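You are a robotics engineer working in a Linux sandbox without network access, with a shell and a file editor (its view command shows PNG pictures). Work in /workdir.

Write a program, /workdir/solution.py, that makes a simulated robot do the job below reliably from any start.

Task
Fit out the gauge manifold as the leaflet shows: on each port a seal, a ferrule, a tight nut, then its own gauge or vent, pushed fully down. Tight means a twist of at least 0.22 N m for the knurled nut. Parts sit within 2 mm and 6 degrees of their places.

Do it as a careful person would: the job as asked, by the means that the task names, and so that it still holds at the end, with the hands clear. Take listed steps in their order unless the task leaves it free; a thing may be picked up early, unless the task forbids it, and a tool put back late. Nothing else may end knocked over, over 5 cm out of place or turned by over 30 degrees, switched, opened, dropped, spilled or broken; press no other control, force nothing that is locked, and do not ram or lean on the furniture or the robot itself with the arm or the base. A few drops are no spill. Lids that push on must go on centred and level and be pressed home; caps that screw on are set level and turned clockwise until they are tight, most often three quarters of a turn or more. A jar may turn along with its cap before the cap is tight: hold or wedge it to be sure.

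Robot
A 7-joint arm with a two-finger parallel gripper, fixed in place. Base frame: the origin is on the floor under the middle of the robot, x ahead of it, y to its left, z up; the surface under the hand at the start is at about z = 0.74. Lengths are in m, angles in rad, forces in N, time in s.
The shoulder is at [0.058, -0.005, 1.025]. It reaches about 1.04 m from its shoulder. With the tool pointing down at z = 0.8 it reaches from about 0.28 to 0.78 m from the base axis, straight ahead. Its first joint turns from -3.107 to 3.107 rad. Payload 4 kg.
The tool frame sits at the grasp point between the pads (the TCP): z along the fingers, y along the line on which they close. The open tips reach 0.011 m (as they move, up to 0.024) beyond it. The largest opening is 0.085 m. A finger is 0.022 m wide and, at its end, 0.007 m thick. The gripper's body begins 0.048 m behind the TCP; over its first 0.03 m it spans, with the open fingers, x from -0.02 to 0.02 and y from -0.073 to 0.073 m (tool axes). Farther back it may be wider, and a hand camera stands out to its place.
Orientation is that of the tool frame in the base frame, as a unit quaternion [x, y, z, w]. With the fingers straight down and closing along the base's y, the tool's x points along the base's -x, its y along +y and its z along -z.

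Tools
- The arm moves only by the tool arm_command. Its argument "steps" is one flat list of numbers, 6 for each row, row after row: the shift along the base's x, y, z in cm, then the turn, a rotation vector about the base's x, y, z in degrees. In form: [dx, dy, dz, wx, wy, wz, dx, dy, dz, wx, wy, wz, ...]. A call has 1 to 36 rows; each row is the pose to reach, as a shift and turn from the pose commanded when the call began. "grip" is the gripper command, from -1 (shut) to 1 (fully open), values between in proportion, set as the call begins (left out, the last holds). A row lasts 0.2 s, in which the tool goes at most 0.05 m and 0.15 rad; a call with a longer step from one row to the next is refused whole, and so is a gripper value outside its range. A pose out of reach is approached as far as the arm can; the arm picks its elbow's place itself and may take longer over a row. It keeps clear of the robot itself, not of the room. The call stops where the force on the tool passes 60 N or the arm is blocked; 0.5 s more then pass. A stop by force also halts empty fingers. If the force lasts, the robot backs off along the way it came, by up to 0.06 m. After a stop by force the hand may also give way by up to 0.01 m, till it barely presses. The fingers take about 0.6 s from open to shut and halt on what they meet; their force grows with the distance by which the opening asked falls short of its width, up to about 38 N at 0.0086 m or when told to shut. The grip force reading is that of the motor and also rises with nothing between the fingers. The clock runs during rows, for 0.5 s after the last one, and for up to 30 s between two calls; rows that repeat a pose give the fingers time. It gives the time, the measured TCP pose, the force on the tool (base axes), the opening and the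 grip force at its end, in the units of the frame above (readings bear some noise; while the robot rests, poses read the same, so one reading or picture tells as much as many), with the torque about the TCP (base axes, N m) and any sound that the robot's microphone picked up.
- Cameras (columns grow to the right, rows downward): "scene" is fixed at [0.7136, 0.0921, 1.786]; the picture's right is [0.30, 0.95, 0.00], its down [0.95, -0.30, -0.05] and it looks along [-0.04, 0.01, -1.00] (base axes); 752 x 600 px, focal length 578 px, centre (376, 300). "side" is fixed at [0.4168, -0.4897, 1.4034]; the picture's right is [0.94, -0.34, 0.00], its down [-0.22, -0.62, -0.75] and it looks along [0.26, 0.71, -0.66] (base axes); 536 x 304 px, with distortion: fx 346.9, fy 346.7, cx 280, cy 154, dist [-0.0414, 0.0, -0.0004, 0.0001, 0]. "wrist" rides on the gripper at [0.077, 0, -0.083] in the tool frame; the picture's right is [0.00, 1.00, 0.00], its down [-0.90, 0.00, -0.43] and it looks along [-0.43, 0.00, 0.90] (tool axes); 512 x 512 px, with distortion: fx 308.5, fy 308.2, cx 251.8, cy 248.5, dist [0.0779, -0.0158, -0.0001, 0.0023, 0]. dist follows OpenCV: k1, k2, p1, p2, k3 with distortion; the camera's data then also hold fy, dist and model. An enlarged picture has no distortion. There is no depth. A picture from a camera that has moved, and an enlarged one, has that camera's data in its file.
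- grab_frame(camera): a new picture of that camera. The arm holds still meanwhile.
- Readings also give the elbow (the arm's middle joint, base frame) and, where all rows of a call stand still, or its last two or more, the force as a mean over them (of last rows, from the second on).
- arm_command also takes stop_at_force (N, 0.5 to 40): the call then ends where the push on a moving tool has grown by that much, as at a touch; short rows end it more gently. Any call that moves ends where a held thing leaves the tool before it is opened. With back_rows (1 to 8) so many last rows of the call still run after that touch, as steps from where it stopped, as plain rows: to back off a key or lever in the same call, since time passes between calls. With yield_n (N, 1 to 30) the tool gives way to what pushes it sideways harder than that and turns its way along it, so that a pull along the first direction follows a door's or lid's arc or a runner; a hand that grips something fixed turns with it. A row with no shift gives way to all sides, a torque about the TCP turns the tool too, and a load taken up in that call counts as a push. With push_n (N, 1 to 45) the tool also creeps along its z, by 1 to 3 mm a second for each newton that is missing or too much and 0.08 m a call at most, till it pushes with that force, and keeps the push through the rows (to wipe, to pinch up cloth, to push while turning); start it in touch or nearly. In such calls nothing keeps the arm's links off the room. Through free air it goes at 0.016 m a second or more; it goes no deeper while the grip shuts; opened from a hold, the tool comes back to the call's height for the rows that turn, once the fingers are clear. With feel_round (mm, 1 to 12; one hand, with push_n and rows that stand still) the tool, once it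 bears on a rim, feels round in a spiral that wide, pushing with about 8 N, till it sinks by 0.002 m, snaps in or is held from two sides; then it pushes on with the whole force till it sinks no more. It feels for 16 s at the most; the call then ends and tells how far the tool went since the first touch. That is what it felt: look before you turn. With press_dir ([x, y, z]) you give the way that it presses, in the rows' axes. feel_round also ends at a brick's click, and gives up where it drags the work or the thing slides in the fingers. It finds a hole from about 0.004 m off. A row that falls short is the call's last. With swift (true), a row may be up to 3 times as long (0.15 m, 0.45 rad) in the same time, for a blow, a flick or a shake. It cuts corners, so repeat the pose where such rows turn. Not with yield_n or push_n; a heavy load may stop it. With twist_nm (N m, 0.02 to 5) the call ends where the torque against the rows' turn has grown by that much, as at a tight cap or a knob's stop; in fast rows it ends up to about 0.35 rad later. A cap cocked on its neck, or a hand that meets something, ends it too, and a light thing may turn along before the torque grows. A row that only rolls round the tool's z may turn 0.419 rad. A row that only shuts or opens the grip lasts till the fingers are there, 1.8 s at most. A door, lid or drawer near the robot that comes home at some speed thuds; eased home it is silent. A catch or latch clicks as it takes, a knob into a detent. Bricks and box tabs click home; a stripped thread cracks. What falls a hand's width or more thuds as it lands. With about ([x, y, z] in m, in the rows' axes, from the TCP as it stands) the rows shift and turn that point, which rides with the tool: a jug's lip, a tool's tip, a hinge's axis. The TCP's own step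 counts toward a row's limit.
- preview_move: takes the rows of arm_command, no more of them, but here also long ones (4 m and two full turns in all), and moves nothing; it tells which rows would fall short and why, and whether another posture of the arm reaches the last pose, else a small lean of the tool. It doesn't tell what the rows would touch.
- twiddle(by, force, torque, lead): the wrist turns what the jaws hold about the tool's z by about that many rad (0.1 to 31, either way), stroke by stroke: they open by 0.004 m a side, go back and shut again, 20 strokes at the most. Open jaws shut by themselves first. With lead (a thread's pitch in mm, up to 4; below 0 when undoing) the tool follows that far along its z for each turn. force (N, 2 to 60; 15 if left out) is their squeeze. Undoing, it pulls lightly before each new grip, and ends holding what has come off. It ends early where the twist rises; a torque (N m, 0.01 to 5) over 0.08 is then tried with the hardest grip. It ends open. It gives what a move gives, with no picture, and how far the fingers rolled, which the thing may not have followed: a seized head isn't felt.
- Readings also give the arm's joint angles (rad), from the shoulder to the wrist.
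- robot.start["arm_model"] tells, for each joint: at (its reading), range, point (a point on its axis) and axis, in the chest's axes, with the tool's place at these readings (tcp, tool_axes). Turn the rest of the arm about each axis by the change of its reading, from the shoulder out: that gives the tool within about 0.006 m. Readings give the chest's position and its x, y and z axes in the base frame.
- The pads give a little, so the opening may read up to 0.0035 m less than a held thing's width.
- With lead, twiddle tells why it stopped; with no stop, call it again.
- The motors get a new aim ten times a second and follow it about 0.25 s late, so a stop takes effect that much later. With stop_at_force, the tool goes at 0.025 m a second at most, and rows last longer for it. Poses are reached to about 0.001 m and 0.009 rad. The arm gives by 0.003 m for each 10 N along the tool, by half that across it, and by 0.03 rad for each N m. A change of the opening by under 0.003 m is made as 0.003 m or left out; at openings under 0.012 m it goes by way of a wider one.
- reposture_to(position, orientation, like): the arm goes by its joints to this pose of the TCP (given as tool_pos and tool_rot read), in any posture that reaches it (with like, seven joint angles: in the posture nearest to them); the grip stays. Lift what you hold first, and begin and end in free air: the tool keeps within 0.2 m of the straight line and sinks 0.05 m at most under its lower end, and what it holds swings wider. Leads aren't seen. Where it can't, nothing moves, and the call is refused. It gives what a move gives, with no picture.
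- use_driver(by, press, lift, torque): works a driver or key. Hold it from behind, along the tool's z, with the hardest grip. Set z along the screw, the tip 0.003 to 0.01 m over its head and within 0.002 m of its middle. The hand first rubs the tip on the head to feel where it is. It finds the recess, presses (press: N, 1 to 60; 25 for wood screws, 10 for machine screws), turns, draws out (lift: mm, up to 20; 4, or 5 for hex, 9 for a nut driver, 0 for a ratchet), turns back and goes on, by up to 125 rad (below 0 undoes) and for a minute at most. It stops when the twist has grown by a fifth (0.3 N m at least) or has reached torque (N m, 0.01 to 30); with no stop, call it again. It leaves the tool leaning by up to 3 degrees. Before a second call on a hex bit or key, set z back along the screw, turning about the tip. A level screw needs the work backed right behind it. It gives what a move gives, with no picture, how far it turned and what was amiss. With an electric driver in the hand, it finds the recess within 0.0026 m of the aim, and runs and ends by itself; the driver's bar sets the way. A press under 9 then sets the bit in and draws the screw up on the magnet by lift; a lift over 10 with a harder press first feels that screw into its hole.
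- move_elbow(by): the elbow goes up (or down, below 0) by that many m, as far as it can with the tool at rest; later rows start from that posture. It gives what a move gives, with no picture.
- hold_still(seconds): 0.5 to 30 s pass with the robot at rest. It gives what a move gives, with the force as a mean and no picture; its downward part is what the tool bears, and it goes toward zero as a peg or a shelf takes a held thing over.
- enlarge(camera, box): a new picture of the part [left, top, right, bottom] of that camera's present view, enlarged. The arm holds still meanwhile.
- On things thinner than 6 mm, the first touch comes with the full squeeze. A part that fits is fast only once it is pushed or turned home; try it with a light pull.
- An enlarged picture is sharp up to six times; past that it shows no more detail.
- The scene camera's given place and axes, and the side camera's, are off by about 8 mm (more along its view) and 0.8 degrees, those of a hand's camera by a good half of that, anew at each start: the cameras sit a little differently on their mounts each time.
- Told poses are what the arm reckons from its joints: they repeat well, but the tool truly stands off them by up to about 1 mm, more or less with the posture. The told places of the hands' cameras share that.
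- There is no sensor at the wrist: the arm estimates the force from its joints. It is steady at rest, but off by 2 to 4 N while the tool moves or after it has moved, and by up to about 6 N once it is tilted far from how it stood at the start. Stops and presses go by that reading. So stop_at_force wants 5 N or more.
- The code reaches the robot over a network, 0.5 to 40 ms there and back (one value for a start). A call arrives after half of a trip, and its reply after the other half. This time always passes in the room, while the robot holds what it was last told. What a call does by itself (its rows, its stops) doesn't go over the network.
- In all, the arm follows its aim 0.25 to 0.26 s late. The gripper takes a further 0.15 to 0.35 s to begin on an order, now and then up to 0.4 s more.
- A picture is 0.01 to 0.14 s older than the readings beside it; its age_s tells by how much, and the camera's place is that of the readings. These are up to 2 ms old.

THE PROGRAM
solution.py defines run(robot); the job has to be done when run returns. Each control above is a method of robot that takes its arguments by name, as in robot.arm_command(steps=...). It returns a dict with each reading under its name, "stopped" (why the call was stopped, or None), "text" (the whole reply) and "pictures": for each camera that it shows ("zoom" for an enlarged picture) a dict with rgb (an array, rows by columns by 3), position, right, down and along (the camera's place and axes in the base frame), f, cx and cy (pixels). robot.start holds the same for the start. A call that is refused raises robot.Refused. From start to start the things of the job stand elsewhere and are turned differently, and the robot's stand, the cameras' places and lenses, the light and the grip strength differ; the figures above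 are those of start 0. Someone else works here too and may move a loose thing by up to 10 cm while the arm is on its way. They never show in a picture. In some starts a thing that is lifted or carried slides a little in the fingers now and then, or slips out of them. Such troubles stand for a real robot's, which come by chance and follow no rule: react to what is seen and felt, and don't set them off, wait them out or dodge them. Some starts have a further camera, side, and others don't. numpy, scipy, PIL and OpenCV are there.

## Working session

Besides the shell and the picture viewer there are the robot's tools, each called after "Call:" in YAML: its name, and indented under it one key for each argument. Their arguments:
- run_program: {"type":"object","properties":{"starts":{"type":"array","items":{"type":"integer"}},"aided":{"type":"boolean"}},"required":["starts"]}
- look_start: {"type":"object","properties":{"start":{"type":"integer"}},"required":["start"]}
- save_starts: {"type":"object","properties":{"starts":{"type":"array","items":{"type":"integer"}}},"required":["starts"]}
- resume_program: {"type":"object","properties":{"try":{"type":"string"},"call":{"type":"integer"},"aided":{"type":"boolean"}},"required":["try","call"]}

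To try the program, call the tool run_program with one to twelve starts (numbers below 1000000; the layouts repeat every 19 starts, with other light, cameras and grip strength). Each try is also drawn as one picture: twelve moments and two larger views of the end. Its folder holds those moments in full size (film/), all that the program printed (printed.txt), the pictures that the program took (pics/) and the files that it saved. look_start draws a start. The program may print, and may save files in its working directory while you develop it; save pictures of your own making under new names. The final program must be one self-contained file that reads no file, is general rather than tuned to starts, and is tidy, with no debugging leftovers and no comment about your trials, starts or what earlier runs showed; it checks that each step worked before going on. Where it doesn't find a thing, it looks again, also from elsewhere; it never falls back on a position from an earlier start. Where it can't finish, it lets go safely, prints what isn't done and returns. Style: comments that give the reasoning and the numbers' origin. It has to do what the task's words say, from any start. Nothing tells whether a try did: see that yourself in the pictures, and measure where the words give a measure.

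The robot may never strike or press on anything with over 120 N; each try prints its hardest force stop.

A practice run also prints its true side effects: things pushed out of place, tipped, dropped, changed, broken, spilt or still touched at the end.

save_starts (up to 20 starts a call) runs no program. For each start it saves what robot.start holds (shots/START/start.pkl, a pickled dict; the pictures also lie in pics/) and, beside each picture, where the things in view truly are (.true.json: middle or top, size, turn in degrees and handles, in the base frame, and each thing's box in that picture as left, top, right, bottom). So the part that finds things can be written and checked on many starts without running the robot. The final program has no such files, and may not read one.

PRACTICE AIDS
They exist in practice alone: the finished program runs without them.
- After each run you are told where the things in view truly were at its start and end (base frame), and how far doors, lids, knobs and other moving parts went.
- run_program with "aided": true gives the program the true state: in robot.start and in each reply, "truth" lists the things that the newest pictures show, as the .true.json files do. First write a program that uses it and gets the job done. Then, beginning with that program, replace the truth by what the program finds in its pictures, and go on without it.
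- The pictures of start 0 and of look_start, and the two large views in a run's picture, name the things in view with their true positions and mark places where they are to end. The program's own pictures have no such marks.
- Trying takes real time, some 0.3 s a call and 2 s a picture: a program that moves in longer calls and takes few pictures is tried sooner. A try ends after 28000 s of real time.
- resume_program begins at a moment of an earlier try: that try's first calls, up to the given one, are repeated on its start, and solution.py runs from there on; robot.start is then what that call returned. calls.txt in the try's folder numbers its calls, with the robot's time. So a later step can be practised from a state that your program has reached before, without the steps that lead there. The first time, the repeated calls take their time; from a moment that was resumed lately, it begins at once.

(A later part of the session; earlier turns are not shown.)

Call:
run_program:
  starts: [145,146,147,148,149,150,151,152]
  aided: true

```text
start 145: the program ran to its end; ended at 509 s after 258 calls; force stops 0; side effects: vm vent on the floor; picture: runs/057_start145/film.png
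truly, at the start (base frame, m): rubber seal middle [0.729, -0.082, 0.757], turned -74.0 degrees; brass ferrule middle [0.543, 0.226, 0.745], turned -26.0 degrees; thermal gauge middle [0.398, 0.524, 0.76], turned -121.0 degrees; rubber seal middle [0.712, -0.024, 0.757], turned -74.0 degrees; brass ferrule middle [0.695, 0.172, 0.745], turned 153.0 degrees; thermocouple gauge middle [0.373, 0.459, 0.793], turned -63.0 degrees; rubber seal middle [0.671, -0.098, 0.757], turned -74.0 degrees; brass ferrule middle [0.667, 0.41, 0.745], turned 112.0 degrees; cold cathode gauge middle [0.476, 0.417, 0.765], turned -116.0 degrees; rubber seal middle [0.655, -0.04, 0.757], turned -74.0 degrees; brass ferrule middle [0.455, 0.185, 0.745], turned 35.0 degrees; vent fitting middle [0.344, 0.621, 0.754], turned -162.0 degrees; knurled nut middle [0.517, 0.043, 0.749], turned -105.0 degrees; knurled nut middle [0.411, 0.349, 0.749], turned -148.0 degrees; knurled nut middle [0.651, 0.093, 0.749], turned -177.0 degrees; knurled nut middle [0.436, -0.048, 0.749], turned -61.0 degrees
truly, at the end (base frame, m): rubber seal middle [0.729, -0.082, 0.757], turned -74.0 degrees; brass ferrule middle [0.543, 0.226, 0.745], turned -26.0 degrees; thermal gauge middle [0.585, 0.38, 0.85], turned 107.0 degrees; rubber seal middle [0.712, -0.024, 0.757], turned -74.0 degrees; brass ferrule middle [0.695, 0.172, 0.745], turned 153.0 degrees; thermocouple gauge middle [0.585, 0.3, 0.849], turned -73.0 degrees; rubber seal middle [0.671, -0.098, 0.757], turned -74.0 degrees; brass ferrule middle [0.667, 0.41, 0.745], turned 112.0 degrees; cold cathode gauge middle [0.585, 0.22, 0.851], turned -114.0 degrees; rubber seal middle [0.655, -0.04, 0.757], turned -74.0 degrees; brass ferrule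 middle [0.455, 0.185, 0.745], turned 35.0 degrees; vent fitting middle [0.095, 0.661, 0.014], turned -108.0 degrees; knurled nut middle [0.517, 0.043, 0.749], turned -105.0 degrees; knurled nut middle [0.411, 0.349, 0.749], turned -148.0 degrees; knurled nut middle [0.651, 0.093, 0.749], turned -177.0 degrees; knurled nut middle [0.436, -0.048, 0.749], turned -61.0 degrees
Not done on port 1 from the end cap: vent fitting
calls 258 wall 485

start 146: the program ran to its end; ended at 748 s after 297 calls; force stops 0; side effects: none; picture: runs/057_start146/film.png
truly, at the start (base frame, m): rubber seal middle [0.734, -0.182, 0.757], turned -113.0 degrees; brass ferrule middle [0.585, 0.008, 0.745], turned -151.0 degrees; thermal gauge middle [0.589, 0.123, 0.794], turned 118.0 degrees; rubber seal middle [0.758, -0.127, 0.757], turned -113.0 degrees; brass ferrule middle [0.773, 0.216, 0.745], turned -120.0 degrees; thermocouple gauge middle [0.571, 0.254, 0.793], turned 16.0 degrees; rubber seal middle [0.679, -0.159, 0.757], turned -113.0 degrees; brass ferrule middle [0.526, 0.128, 0.745], turned -133.0 degrees; cold cathode gauge middle [0.776, 0.462, 0.795], turned -6.0 degrees; rubber seal middle [0.702, -0.104, 0.757], turned -113.0 degrees; brass ferrule middle [0.549, 0.479, 0.745], turned -141.0 degrees; vent fitting middle [0.576, 0.41, 0.786], turned 172.0 degrees; knurled nut middle [0.767, 0.321, 0.749], turned 138.0 degrees; knurled nut middle [0.771, 0.005, 0.749], turned -141.0 degrees; knurled nut middle [0.56, -0.064, 0.749], turned -141.0 degrees; knurled nut middle [0.75, 0.11, 0.749], turned -48.0 degrees
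truly, at the end (base frame, m): rubber seal middle [0.734, -0.182, 0.757], turned -113.0 degrees; brass ferrule middle [0.585, 0.008, 0.745], turned -151.0 degrees; thermal gauge middle [0.685, 0.28, 0.85], turned -47.0 degrees; rubber seal middle [0.758, -0.127, 0.757], turned -113.0 degrees; brass ferrule middle [0.773, 0.216, 0.745], turned -120.0 degrees; thermocouple gauge middle [0.685, 0.2, 0.849], turned 124.0 degrees; rubber seal middle [0.679, -0.159, 0.757], turned -113.0 degrees; brass ferrule middle [0.526, 0.128, 0.745], turned -133.0 degrees; cold cathode gauge middle [0.685, 0.12, 0.851], turned 34.0 degrees; rubber seal middle [0.702, -0.104, 0.757], turned -113.0 degrees; brass ferrule middle [0.549, 0.479, 0.745], turned -141.0 degrees; vent fitting middle [0.685, 0.04, 0.842], turned -81.0 degrees; knurled nut middle [0.767, 0.321, 0.749], turned 138.0 degrees; knurled nut middle [0.771, 0.005, 0.749], turned -141.0 degrees; knurled nut middle [0.56, -0.064, 0.749], turned -141.0 degrees; knurled nut middle [0.75, 0.11, 0.749], turned -48.0 degrees
calls 297 wall 773

start 147: the program ran to its end; ended at 485 s after 197 calls; force stops 0; side effects: none; picture: runs/057_start147/film.png
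truly, at the start (base frame, m): rubber seal middle [0.627, -0.187, 0.757], turned -93.0 degrees; brass ferrule middle [0.568, 0.089, 0.745], turned 124.0 degrees; thermal gauge middle [0.545, 0.254, 0.794], turned -43.0 degrees; rubber seal middle [0.63, -0.127, 0.757], turned -93.0 degrees; brass ferrule middle [0.519, 0.056, 0.745], turned 5.0 degrees; thermocouple gauge middle [0.558, 0.423, 0.793], turned -57.0 degrees; rubber seal middle [0.567, -0.184, 0.757], turned -93.0 degrees; brass ferrule middle [0.581, 0.349, 0.745], turned -104.0 degrees; cold cathode gauge middle [0.749, 0.149, 0.795], turned -83.0 degrees; rubber seal middle [0.57, -0.124, 0.757], turned -93.0 degrees; brass ferrule middle [0.854, 0.237, 0.745], turned -164.0 degrees; vent fitting middle [0.639, 0.261, 0.786], turned 131.0 degrees; knurled nut middle [0.493, -0.151, 0.749], turned 15.0 degrees; knurled nut middle [0.47, -0.275, 0.749], turned 122.0 degrees; knurled nut middle [0.75, -0.144, 0.749], turned 36.0 degrees; knurled nut middle [0.561, -0.261, 0.749], turned -123.0 degrees
truly, at the end (base frame, m): rubber seal middle [0.485, 0.161, 0.742], turned -75.0 degrees; brass ferrule middle [0.568, 0.089, 0.745], turned 124.0 degrees; thermal gauge middle [0.685, 0.18, 0.85], turned -43.0 degrees; rubber seal middle [0.631, -0.126, 0.757], turned -93.0 degrees; brass ferrule middle [0.519, 0.056, 0.745], turned 5.0 degrees; thermocouple gauge middle [0.685, 0.1, 0.849], turned -99.0 degrees; rubber seal middle [0.568, -0.183, 0.757], turned -93.0 degrees; brass ferrule middle [0.581, 0.349, 0.745], turned -104.0 degrees; cold cathode gauge middle [0.685, 0.02, 0.851], turned -82.0 degrees; rubber seal middle [0.571, -0.123, 0.757], turned -93.0 degrees; brass ferrule middle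 [0.854, 0.237, 0.745], turned -164.0 degrees; vent fitting middle [0.685, -0.06, 0.842], turned -141.0 degrees; knurled nut middle [0.493, -0.151, 0.749], turned 15.0 degrees; knurled nut middle [0.47, -0.275, 0.749], turned 122.0 degrees; knurled nut middle [0.75, -0.144, 0.749], turned 36.0 degrees; knurled nut middle [0.561, -0.261, 0.749], turned -123.0 degrees
calls 197 wall 537

start 148: the program ran to its end; ended at 241 s after 122 calls; force stops 0; side effects: none; picture: runs/057_start148/film.png
truly, at the start (base frame, m): rubber seal middle [0.727, -0.2, 0.757], turned -99.0 degrees; brass ferrule middle [0.55, -0.07, 0.745], turned -33.0 degrees; thermal gauge middle [0.64, 0.527, 0.794], turned -82.0 degrees; rubber seal middle [0.736, -0.141, 0.757], turned -99.0 degrees; brass ferrule middle [0.563, 0.079, 0.745], turned -140.0 degrees; thermocouple gauge middle [0.576, 0.234, 0.793], turned -18.0 degrees; rubber seal middle [0.668, -0.191, 0.757], turned -99.0 degrees; brass ferrule middle [0.766, 0.221, 0.745], turned 42.0 degrees; cold cathode gauge middle [0.755, 0.302, 0.795], turned -104.0 degrees; rubber seal middle [0.677, -0.132, 0.757], turned -99.0 degrees; brass ferrule middle [0.483, 0.323, 0.745], turned -24.0 degrees; vent fitting middle [0.495, 0.424, 0.786], turned 6.0 degrees; knurled nut middle [0.461, -0.043, 0.749], turned 99.0 degrees; knurled nut middle [0.633, 0.099, 0.749], turned -66.0 degrees; knurled nut middle [0.553, -0.154, 0.749], turned 163.0 degrees; knurled nut middle [0.566, 0.001, 0.749], turned -30.0 degrees
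truly, at the end (base frame, m): rubber seal middle [0.727, -0.2, 0.757], turned -99.0 degrees; brass ferrule middle [0.55, -0.07, 0.745], turned -33.0 degrees; thermal gauge middle [0.685, 0.23, 0.85], turned -95.0 degrees; rubber seal middle [0.736, -0.141, 0.757], turned -99.0 degrees; brass ferrule middle [0.563, 0.079, 0.745], turned -140.0 degrees; thermocouple gauge middle [0.685, 0.15, 0.849], turned -18.0 degrees; rubber seal middle [0.668, -0.191, 0.757], turned -99.0 degrees; brass ferrule middle [0.766, 0.221, 0.745], turned 42.0 degrees; cold cathode gauge middle [0.685, 0.07, 0.851], turned -114.0 degrees; rubber seal middle [0.677, -0.132, 0.757], turned -99.0 degrees; brass ferrule middle [0.483, 0.323, 0.745], turned -24.0 degrees; vent fitting middle [0.685, -0.01, 0.842], turned -14.0 degrees; knurled nut middle [0.461, -0.043, 0.749], turned 99.0 degrees; knurled nut middle [0.633, 0.099, 0.749], turned -66.0 degrees; knurled nut middle [0.553, -0.154, 0.749], turned 163.0 degrees; knurled nut middle [0.566, 0.001, 0.749], turned -30.0 degrees
calls 122 wall 239

start 149: the program ran to its end; ended at 343 s after 148 calls; force stops 0; side effects: none; picture: runs/057_start149/film.png
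truly, at the start (base frame, m): rubber seal middle [0.665, -0.076, 0.757], turned -58.0 degrees; brass ferrule middle [0.416, 0.224, 0.745], turned 170.0 degrees; thermal gauge middle [0.473, 0.514, 0.794], turned -101.0 degrees; rubber seal middle [0.633, -0.025, 0.757], turned -58.0 degrees; brass ferrule middle [0.684, 0.231, 0.745], turned 63.0 degrees; thermocouple gauge middle [0.544, 0.392, 0.793], turned 31.0 degrees; rubber seal middle [0.614, -0.108, 0.757], turned -58.0 degrees; brass ferrule middle [0.572, 0.231, 0.745], turned 33.0 degrees; cold cathode gauge middle [0.531, 0.313, 0.795], turned 143.0 degrees; rubber seal middle [0.582, -0.057, 0.757], turned -58.0 degrees; brass ferrule middle [0.464, 0.267, 0.745], turned 166.0 degrees; vent fitting middle [0.591, 0.636, 0.786], turned -7.0 degrees; knurled nut middle [0.484, 0.087, 0.749], turned 70.0 degrees; knurled nut middle [0.549, 0.149, 0.749], turned -99.0 degrees; knurled nut middle [0.468, -0.142, 0.749], turned -74.0 degrees; knurled nut middle [0.501, -0.049, 0.749], turned 3.0 degrees
truly, at the end (base frame, m): rubber seal middle [0.665, -0.076, 0.757], turned -58.0 degrees; brass ferrule middle [0.416, 0.224, 0.745], turned 170.0 degrees; thermal gauge middle [0.635, 0.33, 0.85], turned 129.0 degrees; rubber seal middle [0.633, -0.025, 0.757], turned -58.0 degrees; brass ferrule middle [0.684, 0.231, 0.745], turned 63.0 degrees; thermocouple gauge middle [0.635, 0.25, 0.849], turned 10.0 degrees; rubber seal middle [0.614, -0.108, 0.757], turned -58.0 degrees; brass ferrule middle [0.572, 0.231, 0.745], turned 33.0 degrees; cold cathode gauge middle [0.635, 0.17, 0.851], turned 143.0 degrees; rubber seal middle [0.582, -0.057, 0.757], turned -58.0 degrees; brass ferrule middle [0.464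, 0.267, 0.745], turned 166.0 degrees; vent fitting middle [0.635, 0.09, 0.842], turned -7.0 degrees; knurled nut middle [0.484, 0.087, 0.749], turned 70.0 degrees; knurled nut middle [0.549, 0.149, 0.749], turned -99.0 degrees; knurled nut middle [0.468, -0.142, 0.749], turned -74.0 degrees; knurled nut middle [0.501, -0.049, 0.749], turned 3.0 degrees
calls 148 wall 373

start 150: the program ran to its end; ended at 919 s after 357 calls; force stops 0; side effects: none; picture: runs/057_start150/film.png
truly, at the start (base frame, m): rubber seal middle [0.617, -0.231, 0.757], turned -76.0 degrees; brass ferrule middle [0.533, 0.052, 0.745], turned -138.0 degrees; thermal gauge middle [0.483, 0.49, 0.794], turned 121.0 degrees; rubber seal middle [0.603, -0.173, 0.757], turned -76.0 degrees; brass ferrule middle [0.678, 0.031, 0.745], turned -115.0 degrees; thermocouple gauge middle [0.667, 0.264, 0.793], turned 170.0 degrees; rubber seal middle [0.559, -0.245, 0.757], turned -76.0 degrees; brass ferrule middle [0.651, 0.107, 0.745], turned -83.0 degrees; cold cathode gauge middle [0.386, 0.378, 0.795], turned 75.0 degrees; rubber seal middle [0.545, -0.187, 0.757], turned -76.0 degrees; brass ferrule middle [0.444, -0.05, 0.745], turned -47.0 degrees; vent fitting middle [0.442, 0.145, 0.786], turned -105.0 degrees; knurled nut middle [0.407, -0.122, 0.749], turned -1.0 degrees; knurled nut middle [0.675, 0.201, 0.749], turned 51.0 degrees; knurled nut middle [0.76, -0.244, 0.749], turned 58.0 degrees; knurled nut middle [0.502, -0.322, 0.749], turned 78.0 degrees
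truly, at the end (base frame, m): rubber seal middle [0.626, -0.222, 0.757], turned -71.0 degrees; brass ferrule middle [0.533, 0.052, 0.745], turned -138.0 degrees; thermal gauge middle [0.585, 0.18, 0.85], turned 23.0 degrees; rubber seal middle [0.605, -0.167, 0.757], turned -74.0 degrees; brass ferrule middle [0.678, 0.031, 0.745], turned -115.0 degrees; thermocouple gauge middle [0.585, 0.1, 0.849], turned 112.0 degrees; rubber seal middle [0.424, -0.239, 0.742], turned -70.0 degrees; brass ferrule middle [0.651, 0.107, 0.745], turned -83.0 degrees; cold cathode gauge middle [0.585, 0.02, 0.851], turned -124.0 degrees; rubber seal middle [0.425, 0.261, 0.742], turned -36.0 degrees; brass ferrule middle [0.444, -0.05, 0.745], turned -47.0 degrees; vent fitting middle [0.585, -0.06, 0.842], turned -158.0 degrees; knurled nut middle [0.407, -0.122, 0.749], turned -1.0 degrees; knurled nut middle [0.675, 0.201, 0.749], turned 51.0 degrees; knurled nut middle [0.76, -0.244, 0.749], turned 58.0 degrees; knurled nut middle [0.502, -0.322, 0.749], turned 78.0 degrees
calls 357 wall 935

start 151: the program ran to its end; ended at 531 s after 218 calls; force stops 0; side effects: none; picture: runs/057_start151/film.png
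truly, at the start (base frame, m): rubber seal middle [0.701, -0.187, 0.757], turned -102.0 degrees; brass ferrule middle [0.516, 0.282, 0.745], turned 55.0 degrees; thermal gauge middle [0.877, 0.398, 0.794], turned 172.0 degrees; rubber seal middle [0.713, -0.128, 0.757], turned -102.0 degrees; brass ferrule middle [0.473, 0.199, 0.745], turned 87.0 degrees; thermocouple gauge middle [0.717, 0.548, 0.793], turned -31.0 degrees; rubber seal middle [0.643, -0.175, 0.757], turned -102.0 degrees; brass ferrule middle [0.484, 0.392, 0.745], turned 139.0 degrees; cold cathode gauge middle [0.564, 0.197, 0.795], turned -106.0 degrees; rubber seal middle [0.655, -0.116, 0.757], turned -102.0 degrees; brass ferrule middle [0.805, 0.418, 0.745], turned 121.0 degrees; vent fitting middle [0.722, 0.137, 0.786], turned -58.0 degrees; knurled nut middle [0.579, 0.106, 0.749], turned 151.0 degrees; knurled nut middle [0.791, -0.284, 0.749], turned 144.0 degrees; knurled nut middle [0.567, -0.132, 0.749], turned 129.0 degrees; knurled nut middle [0.507, 0.058, 0.749], turned 46.0 degrees
truly, at the end (base frame, m): rubber seal middle [0.701, -0.187, 0.757], turned -102.0 degrees; brass ferrule middle [0.516, 0.282, 0.745], turned 55.0 degrees; thermal gauge middle [0.685, 0.23, 0.85], turned 100.0 degrees; rubber seal middle [0.713, -0.128, 0.757], turned -102.0 degrees; brass ferrule middle [0.473, 0.199, 0.745], turned 87.0 degrees; thermocouple gauge middle [0.685, 0.15, 0.849], turned -91.0 degrees; rubber seal middle [0.643, -0.175, 0.757], turned -102.0 degrees; brass ferrule middle [0.484, 0.392, 0.745], turned 139.0 degrees; cold cathode gauge middle [0.685, 0.07, 0.851], turned -94.0 degrees; rubber seal middle [0.655, -0.116, 0.757], turned -102.0 degrees; brass ferrule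 middle [0.805, 0.418, 0.745], turned 121.0 degrees; vent fitting middle [0.685, -0.01, 0.842], turned -59.0 degrees; knurled nut middle [0.579, 0.106, 0.749], turned 151.0 degrees; knurled nut middle [0.791, -0.284, 0.749], turned 144.0 degrees; knurled nut middle [0.567, -0.132, 0.749], turned 129.0 degrees; knurled nut middle [0.507, 0.058, 0.749], turned 46.0 degrees
calls 218 wall 548

start 152: the program ran to its end; ended at 529 s after 219 calls; force stops 0; side effects: none; picture: runs/057_start152/film.png
truly, at the start (base frame, m): rubber seal middle [0.741, -0.128, 0.757], turned -98.0 degrees; brass ferrule middle [0.728, 0.135, 0.745], turned 113.0 degrees; thermal gauge middle [0.585, 0.206, 0.794], turned 79.0 degrees; rubber seal middle [0.749, -0.069, 0.757], turned -98.0 degrees; brass ferrule middle [0.511, 0.061, 0.745], turned -15.0 degrees; thermocouple gauge middle [0.634, 0.291, 0.793], turned 178.0 degrees; rubber seal middle [0.682, -0.12, 0.757], turned -98.0 degrees; brass ferrule middle [0.571, 0.437, 0.745], turned 134.0 degrees; cold cathode gauge middle [0.795, 0.562, 0.795], turned -150.0 degrees; rubber seal middle [0.69, -0.061, 0.757], turned -98.0 degrees; brass ferrule middle [0.554, 0.274, 0.745], turned 85.0 degrees; vent fitting middle [0.812, 0.394, 0.786], turned 4.0 degrees; knurled nut middle [0.581, 0.083, 0.749], turned 25.0 degrees; knurled nut middle [0.777, 0.028, 0.749], turned -146.0 degrees; knurled nut middle [0.786, 0.149, 0.749], turned -101.0 degrees; knurled nut middle [0.575, -0.137, 0.749], turned -13.0 degrees
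truly, at the end (base frame, m): rubber seal middle [0.741, -0.128, 0.757], turned -98.0 degrees; brass ferrule middle [0.728, 0.135, 0.745], turned 113.0 degrees; thermal gauge middle [0.685, 0.28, 0.85], turned 86.0 degrees; rubber seal middle [0.749, -0.069, 0.757], turned -98.0 degrees; brass ferrule middle [0.511, 0.061, 0.745], turned -15.0 degrees; thermocouple gauge middle [0.685, 0.2, 0.849], turned -65.0 degrees; rubber seal middle [0.682, -0.12, 0.757], turned -98.0 degrees; brass ferrule middle [0.571, 0.437, 0.745], turned 134.0 degrees; cold cathode gauge middle [0.685, 0.12, 0.851], turned -84.0 degrees; rubber seal middle [0.69, -0.061, 0.757], turned -98.0 degrees; brass ferrule middle [0.554, 0.274, 0.745], turned 85.0 degrees; vent fitting middle [0.685, 0.04, 0.842], turned 122.0 degrees; knurled nut middle [0.581, 0.083, 0.749], turned 25.0 degrees; knurled nut middle [0.777, 0.028, 0.749], turned -146.0 degrees; knurled nut middle [0.786, 0.149, 0.749], turned -101.0 degrees; knurled nut middle [0.575, -0.137, 0.749], turned -13.0 degrees
calls 219 wall 547
```

```bash
cd /workdir && ls dev dev/src && ls runs | tail -20 && grep -E "LAID|TROUBLE|set aside|STOP|righting|Not done" runs/057_start*/log.txt | cut -c1-220
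```

```text
dev:
b.sh
ba0.py
base0.py
base1.py
build.sh
cal.pkl
calls.py
cat.py
drops.py
ds.py
e1.py
e10.py
e2.py
e3.py
e4.py
e5.py
e6.py
e7.py
e8.py
e9.py
ed.py
final.py
fixed.pkl
hand.py
holds.py
lg.sh
lib.py
mont.py
prof.py
q.py
r.sh
sim.py
sim2.py
sim3.py
src
src_026
src_029
src_034
src_035
src_036
src_038
src_039
src_051
src_053
src_055
strays.pkl
sum.py
t1.py
t10.py
t11.py
t12.py
t13.py
t14.py
t15.py
t16.py
t17.py
t18.py
t19.py
t2.py
t20.py
t21.py
t22.py
t23.py
t24.py
t25.py
t26.py
t27.py
t28.py
t29.py
t3.py
t30.py
t31.py
t32.py
t33.py
t34.py
t35.py
t36.py
t37.py
t38.py
t4.py
t5.py
t6.py
t7.py
t8.py
t9.py
unused.py
vis0.py

dev/src:
a_head.py
b_vision.py
c_world.py
d_arm.py
e_plan.py
f_job.py
rec.py
x1.py
x10.py
x11.py
x12.py
x13.py
x14.py
x15.py
x16.py
x17.py
x2.py
x3.py
x4.py
x5.py
x6.py
x7.py
x8.py
x9.py
055_start1002
055_start1003
055_start1004
055_start1005
055_start1006
055_start1007
055_start1008
055_start1009
055_start1010
055_start1011
056_start1006
056_start1008
057_start145
057_start146
057_start147
057_start148
057_start149
057_start150
057_start151
057_start152
runs/057_start145/log.txt:[75] LAID cold cathode gauge r 0.7465 head 29.51 [0.3795 0.1387 0.    ]
runs/057_start145/log.txt:[85] set aside cold cathode gauge [0.4477 0.6174 0.7658] [0.4879 0.305  0.7658] True
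runs/057_start145/log.txt:[126] STOP [ -8.4316   5.6441 -80.4628] 10 [ 0.7   1.04 -0.51  1.06  0.19  1.13  1.54] [ 0.91  0.98  0.    1.07 -0.29  1.14  1.81] [0.0, 0.5, -0.9] stopped in row 5: the held thing left the tool
runs/057_start145/log.txt:[126] HOOK TROUBLE stopped in row 5: the held thing left the tool; the commanded pose is now the measured one
runs/057_start145/log.txt:[156] STOP [-0.7454  1.0613 -4.203 ] 10 [ 1.06  1.09 -0.33  0.57  0.22  1.43  0.81] [ 1.14  1.07  0.    0.58 -0.08  1.43  0.91] [0.1, -1.1, -1.4] stopped in row 9: the held thing left the tool; 
runs/057_start145/log.txt:[156] HOOK TROUBLE stopped in row 9: the held thing left the tool; the commanded pose is now the measured one
runs/057_start145/log.txt:[189] TROUBLE no loose vent fitting is to be seen
runs/057_start145/log.txt:[221] TROUBLE no loose vent fitting is to be seen
runs/057_start145/log.txt:[255] TROUBLE no loose vent fitting is to be seen
runs/057_start146/log.txt:[59] LAID vent fitting r 0.7947 head 92.98 [-0.2347 -0.1667  0.    ]
runs/057_start146/log.txt:[113] LAID thermal gauge r 0.7964 head -72.23 [-0.3126 -0.1571  0.    ]
runs/057_start146/log.txt:[121] set aside thermal gauge [ 0.8377 -0.1265  0.7603] [0.5482 0.3681 0.7603] True
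runs/057_start146/log.txt:[184] LAID thermocouple gauge r 0.8444 head 34.29 [-0.3427 -0.1998  0.    ]
runs/057_start146/log.txt:[192] set aside thermocouple gauge [ 0.8675 -0.1894  0.7561] [0.5296 0.3066 0.7561] True
runs/057_start146/log.txt:[254] LAID cold cathode gauge r 0.8261 head -40.69 [-0.3144 -0.187   0.    ]
runs/057_start146/log.txt:[262] set aside cold cathode gauge [ 0.8567 -0.1374  0.7653] [0.5481 0.345  0.7653] True
runs/057_start147/log.txt:[47] LAID thermocouple gauge r 0.7608 head -88.86 [-0.3044 -0.0964  0.    ]
runs/057_start147/log.txt:[53] righting seal [ 0.6278 -0.1858  0.7546] steep False flip False rise 0 [-0.    -0.007  0.   ] tilt -40 0 seat [0.485  0.161  0.7413] 4.306
runs/057_start147/log.txt:[53] righting seal [ 0.6278 -0.1858  0.7546] steep False flip False rise 0 [-0.    -0.007  0.   ] tilt -40 0 seat [ 0.4846 -0.039   0.7413] 4.306
runs/057_start147/log.txt:[53] righting seal [ 0.6278 -0.1858  0.7546] steep False flip False rise 2 [-0. -0.  0.] tilt 0 0 seat [0.485  0.161  0.7413] 3.759
runs/057_start147/log.txt:[53] righting seal [ 0.6278 -0.1858  0.7546] steep False flip False rise 2 [-0. -0.  0.] tilt 0 0 seat [ 0.4846 -0.039   0.7413] 3.759
runs/057_start147/log.txt:[53] righting seal [ 0.6278 -0.1858  0.7546] steep False flip False rise 2 [-0.    -0.007  0.   ] tilt 0 0 seat [0.485  0.161  0.7413] 4.759
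runs/057_start147/log.txt:[53] righting seal [ 0.6278 -0.1858  0.7546] steep False flip False rise 2 [-0.    -0.007  0.   ] tilt 0 0 seat [ 0.4846 -0.039   0.7413] 4.759
runs/057_start147/log.txt:[53] righting seal [ 0.6278 -0.1858  0.7546] steep False flip False rise 4 [-0. -0.  0.] tilt 0 0 seat [0.485  0.161  0.7413] 3.886
runs/057_start147/log.txt:[53] righting seal [ 0.6278 -0.1858  0.7546] steep False flip False rise 4 [-0. -0.  0.] tilt 0 0 seat [ 0.4846 -0.039   0.7413] 3.886
runs/057_start147/log.txt:[53] righting seal [ 0.6278 -0.1858  0.7546] steep False flip False rise 4 [-0.    -0.007  0.   ] tilt 0 0 seat [0.485  0.161  0.7413] 4.886
runs/057_start147/log.txt:[53] righting seal [ 0.6278 -0.1858  0.7546] steep False flip False rise 4 [-0.    -0.007  0.   ] tilt 0 0 seat [ 0.4846 -0.039   0.7413] 4.886
runs/057_start147/log.txt:[53] righting seal [ 0.6278 -0.1858  0.7546] steep False flip False rise 6 [-0. -0.  0.] tilt 0 0 seat [0.485  0.161  0.7413] 4.18
runs/057_start147/log.txt:[53] righting seal [ 0.6278 -0.1858  0.7546] steep False flip False rise 6 [-0. -0.  0.] tilt 0 0 seat [ 0.4846 -0.039   0.7413] 4.18
runs/057_start147/log.txt:[114] LAID vent fitting r 0.7442 head -7.904 [-0.2685 -0.0902  0.    ]
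runs/057_start147/log.txt:[122] set aside vent fitting [ 0.7421 -0.1936  0.7536] [ 0.4849 -0.0815  0.7488] True
runs/057_start149/log.txt:[40] HOOK TROUBLE there is no room to set the thermocouple gauge down
runs/057_start149/log.txt:[98] HOOK TROUBLE there is no room to set the thermal gauge down
runs/057_start150/log.txt:[69] LAID thermocouple gauge r 0.8361 head 19.21 [ 0.365 -0.195  0.   ]
runs/057_start150/log.txt:[81] righting seal [ 0.5588 -0.2448  0.7546] steep False flip False rise 2 [0. 0. 0.] tilt -40 0 seat [ 0.4238 -0.2394  0.7414] 4.589
runs/057_start150/log.txt:[81] righting seal [ 0.5588 -0.2448  0.7546] steep False flip False rise 2 [0. 0. 0.] tilt -40 0 seat [0.4247 0.2606 0.7414] 4.589
runs/057_start150/log.txt:[81] righting seal [ 0.5588 -0.2448  0.7546] steep False flip False rise 2 [0.    0.007 0.   ] tilt 10 0 seat [ 0.4238 -0.2394  0.7414] 4.775
runs/057_start150/log.txt:[81] righting seal [ 0.5588 -0.2448  0.7546] steep False flip False rise 2 [0.    0.007 0.   ] tilt 10 0 seat [0.4247 0.2606 0.7414] 4.775
runs/057_start150/log.txt:[81] righting seal [ 0.5588 -0.2448  0.7546] steep False flip False rise 4 [0. 0. 0.] tilt 0 0 seat [ 0.4238 -0.2394  0.7414] 3.918
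runs/057_start150/log.txt:[81] righting seal [ 0.5588 -0.2448  0.7546] steep False flip False rise 4 [0. 0. 0.] tilt 0 0 seat [0.4247 0.2606 0.7414] 3.918
runs/057_start150/log.txt:[81] righting seal [ 0.5588 -0.2448  0.7546] steep False flip False rise 4 [0.    0.007 0.   ] tilt 0 0 seat [ 0.4238 -0.2394  0.7414] 4.918
runs/057_start150/log.txt:[81] righting seal [ 0.5588 -0.2448  0.7546] steep False flip False rise 4 [0.    0.007 0.   ] tilt 0 0 seat [0.4247 0.2606 0.7414] 4.918
runs/057_start150/log.txt:[81] righting seal [ 0.5588 -0.2448  0.7546] steep False flip False rise 6 [0. 0. 0.] tilt 0 0 seat [ 0.4238 -0.2394  0.7414] 4.206
runs/057_start150/log.txt:[81] righting seal [ 0.5588 -0.2448  0.7546] steep False flip False rise 6 [0. 0. 0.] tilt 0 0 seat [0.4247 0.2606 0.7414] 4.206
runs/057_start150/log.txt:[96] righting seal [ 0.617  -0.2311  0.7547] steep False flip False rise 2 [-0.    -0.007  0.   ] tilt -10 0 seat [0.4247 0.2606 0.7414] 4.73
runs/057_start150/log.txt:[96] righting seal [ 0.617  -0.2311  0.7547] steep False flip False rise 2 [-0.    -0.007  0.   ] tilt -10 0 seat [0.4648 0.3205 0.7414] 4.73
runs/057_start150/log.txt:[96] righting seal [ 0.617  -0.2311  0.7547] steep False flip False rise 4 [-0. -0.  0.] tilt 0 0 seat [0.4247 0.2606 0.7414] 3.901
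runs/057_start150/log.txt:[96] righting seal [ 0.617  -0.2311  0.7547] steep False flip False rise 4 [-0. -0.  0.] tilt 0 0 seat [0.4648 0.3205 0.7414] 3.901
runs/057_start150/log.txt:[96] righting seal [ 0.617  -0.2311  0.7547] steep False flip False rise 4 [-0.    -0.007  0.   ] tilt 0 0 seat [0.4247 0.2606 0.7414] 4.901
runs/057_start150/log.txt:[96] righting seal [ 0.617  -0.2311  0.7547] steep False flip False rise 4 [-0.    -0.007  0.   ] tilt 0 0 seat [0.4648 0.3205 0.7414] 4.901
runs/057_start150/log.txt:[96] righting seal [ 0.617  -0.2311  0.7547] steep False flip False rise 6 [-0. -0.  0.] tilt 0 0 seat [0.4247 0.2606 0.7414] 4.192
runs/057_start150/log.txt:[96] righting seal [ 0.617  -0.2311  0.7547] steep False flip False rise 6 [-0. -0.  0.] tilt 0 0 seat [0.4648 0.3205 0.7414] 4.192
runs/057_start150/log.txt:[101] TROUBLE the fingers have no proper hold of the fallen seal
runs/057_start150/log.txt:[106] righting seal [ 0.5467 -0.1841  0.7546] steep False flip False rise 0 [-0.0035  0.0061  0.    ] tilt -40 0 seat [0.4247 0.2606 0.7414] 4.368
runs/057_start150/log.txt:[106] righting seal [ 0.5467 -0.1841  0.7546] steep False flip False rise 0 [-0.0035  0.0061  0.    ] tilt -40 0 seat [0.4648 0.3205 0.7414] 4.368
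runs/057_start150/log.txt:[106] righting seal [ 0.5467 -0.1841  0.7546] steep False flip False rise 2 [-0.  0.  0.] tilt -40 0 seat [0.4247 0.2606 0.7414] 4.594
runs/057_start150/log.txt:[106] righting seal [ 0.5467 -0.1841  0.7546] steep False flip False rise 2 [-0.  0.  0.] tilt -40 0 seat [0.4648 0.3205 0.7414] 4.594
runs/057_start150/log.txt:[106] righting seal [ 0.5467 -0.1841  0.7546] steep False flip False rise 2 [-0.0035  0.0061  0.    ] tilt 10 0 seat [0.4247 0.2606 0.7414] 4.817
runs/057_start150/log.txt:[106] righting seal [ 0.5467 -0.1841  0.7546] steep False flip False rise 2 [-0.0035  0.0061  0.    ] tilt 10 0 seat [0.4648 0.3205 0.7414] 4.817
runs/057_start150/log.txt:[106] righting seal [ 0.5467 -0.1841  0.7546] steep False flip False rise 4 [-0.  0.  0.] tilt 0 0 seat [0.4247 0.2606 0.7414] 3.913
runs/057_start150/log.txt:[106] righting seal [ 0.5467 -0.1841  0.7546] steep False flip False rise 4 [-0.  0.  0.] tilt 0 0 seat [0.4648 0.3205 0.7414] 3.913
runs/057_start150/log.txt:[106] righting seal [ 0.5467 -0.1841  0.7546] steep False flip False rise 4 [-0.0035  0.0061  0.    ] tilt 0 0 seat [0.4247 0.2606 0.7414] 4.913
runs/057_start150/log.txt:[106] righting seal [ 0.5467 -0.1841  0.7546] steep False flip False rise 4 [-0.0035  0.0061  0.    ] tilt 0 0 seat [0.4648 0.3205 0.7414] 4.913
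runs/057_start150/log.txt:[106] righting seal [ 0.5467 -0.1841  0.7546] steep False flip False rise 6 [-0.  0.  0.] tilt 0 0 seat [0.4247 0.2606 0.7414] 4.202
runs/057_start150/log.txt:[106] righting seal [ 0.5467 -0.1841  0.7546] steep False flip False rise 6 [-0.  0.  0.] tilt 0 0 seat [0.4648 0.3205 0.7414] 4.202
runs/057_start150/log.txt:[121] set aside thermocouple gauge [0.7693 0.4095 0.7562] [0.5467 0.2527 0.7562] True
runs/057_start150/log.txt:[164] STOP [-38.1777 -73.0253  63.0874] 21 [-0.22  0.64 -0.14  1.6  -0.58  1.45 -0.37] [-0.13  0.63  0.    1.61 -0.63  1.49 -0.31] [-2.3, -0.9, 0.6] stopped in row 8: the held thing left the too
runs/057_start150/log.txt:[164] HOOK TROUBLE stopped in row 8: the held thing left the tool; the commanded pose is now the measured one
runs/057_start150/log.txt:[216] LAID cold cathode gauge r 0.7738 head 94.66 [ 0.3488 -0.132   0.    ]
runs/057_start150/log.txt:[224] righting seal [ 0.4242 -0.2394  0.7404] steep False flip False rise 0 [0. 0. 0.] tilt 0 0 seat [ 0.4238 -0.2394  0.7414] 0.2055
runs/057_start150/log.txt:[239] set aside cold cathode gauge [0.7292 0.3896 0.7654] [0.4249 0.3606 0.7404] False
runs/057_start150/log.txt:[301] LAID thermal gauge r 0.8206 head -77.17 [ 0.376  -0.1702  0.    ]
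runs/057_start150/log.txt:[309] set aside thermal gauge [0.7375 0.4516 0.7604] [0.4617 0.3968 0.7604] True
runs/057_start151/log.txt:[101] LAID cold cathode gauge r 0.803 head 53.68 [ 0.1241 -0.1434  0.    ]
runs/057_start151/log.txt:[109] set aside cold cathode gauge [0.82   0.2136 0.7652] [ 0.5554 -0.2216  0.7652] True
runs/057_start151/log.txt:[194] LAID thermal gauge r 0.7779 head -92.85 [ 0.1068 -0.1224  0.    ]
runs/057_start151/log.txt:[204] STOP [ 50.4222 -49.5079  -7.2041] 19 [ 0.28  1.24  0.8   0.02 -0.95  1.98 -1.44] [ 0.27  1.09  0.    0.38 -0.14  1.76 -1.42] [0.8, -1.7, -2.9] time_s: 500.0
runs/057_start151/log.txt:[204] TROUBLE the arm fell short
runs/057_start152/log.txt:[47] LAID thermal gauge r 0.7834 head 109.8 [-0.2985 -0.1462  0.    ]
runs/057_start152/log.txt:[101] LAID thermocouple gauge r 0.7745 head -73.74 [-0.229  -0.1467  0.    ]
runs/057_start152/log.txt:[153] LAID vent fitting r 0.772 head 93.2 [-0.2878 -0.1365  0.    ]
runs/057_start152/log.txt:[188] HOOK TROUBLE there is no room to set the cold cathode gauge down
```

```bash
cd /workdir && python3 dev/drops.py 057 | cut -c1-220; wc -l dev/src/*
```

```text
057_start145 126 thermal t 1.4 calls 1 from [0.377 0.536 0.772] to [0.378 0.536 0.817] w 0.0392 21.3 -> 0.0288 stopped in row 5:
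       126 [([0.395, 0.53, 0.76], 90)]
057_start145 156 vent t 2.5 calls 1 from [0.327 0.652 0.77 ] to [0.328 0.65  0.892] w 0.0333 20.5 -> 0.0256 stopped in row 9:
       156 [([0.097, 0.662, 0.014], 85)]
       157 [([0.095, 0.661, 0.014], 84)]
057_start150 164 vent t 4.6 calls 2 from [0.445 0.136 0.827] to [0.441 0.134 0.959] w 0.0333 19.8 -> 0.0248 stopped in row 8:
       164 [([0.426, 0.142, 0.757], 81)]
       165 [([0.428, 0.141, 0.754], 84)]
   227 dev/src/a_head.py
   395 dev/src/b_vision.py
   238 dev/src/c_world.py
   209 dev/src/d_arm.py
   159 dev/src/e_plan.py
   759 dev/src/f_job.py
    64 dev/src/rec.py
    16 dev/src/x1.py
    35 dev/src/x10.py
    15 dev/src/x11.py
    10 dev/src/x12.py
     6 dev/src/x13.py
     8 dev/src/x14.py
    11 dev/src/x15.py
     7 dev/src/x16.py
    35 dev/src/x17.py
     2 dev/src/x2.py
    26 dev/src/x3.py
    10 dev/src/x4.py
    31 dev/src/x5.py
    12 dev/src/x6.py
    16 dev/src/x7.py
    17 dev/src/x8.py
     8 dev/src/x9.py
  2316 total
```

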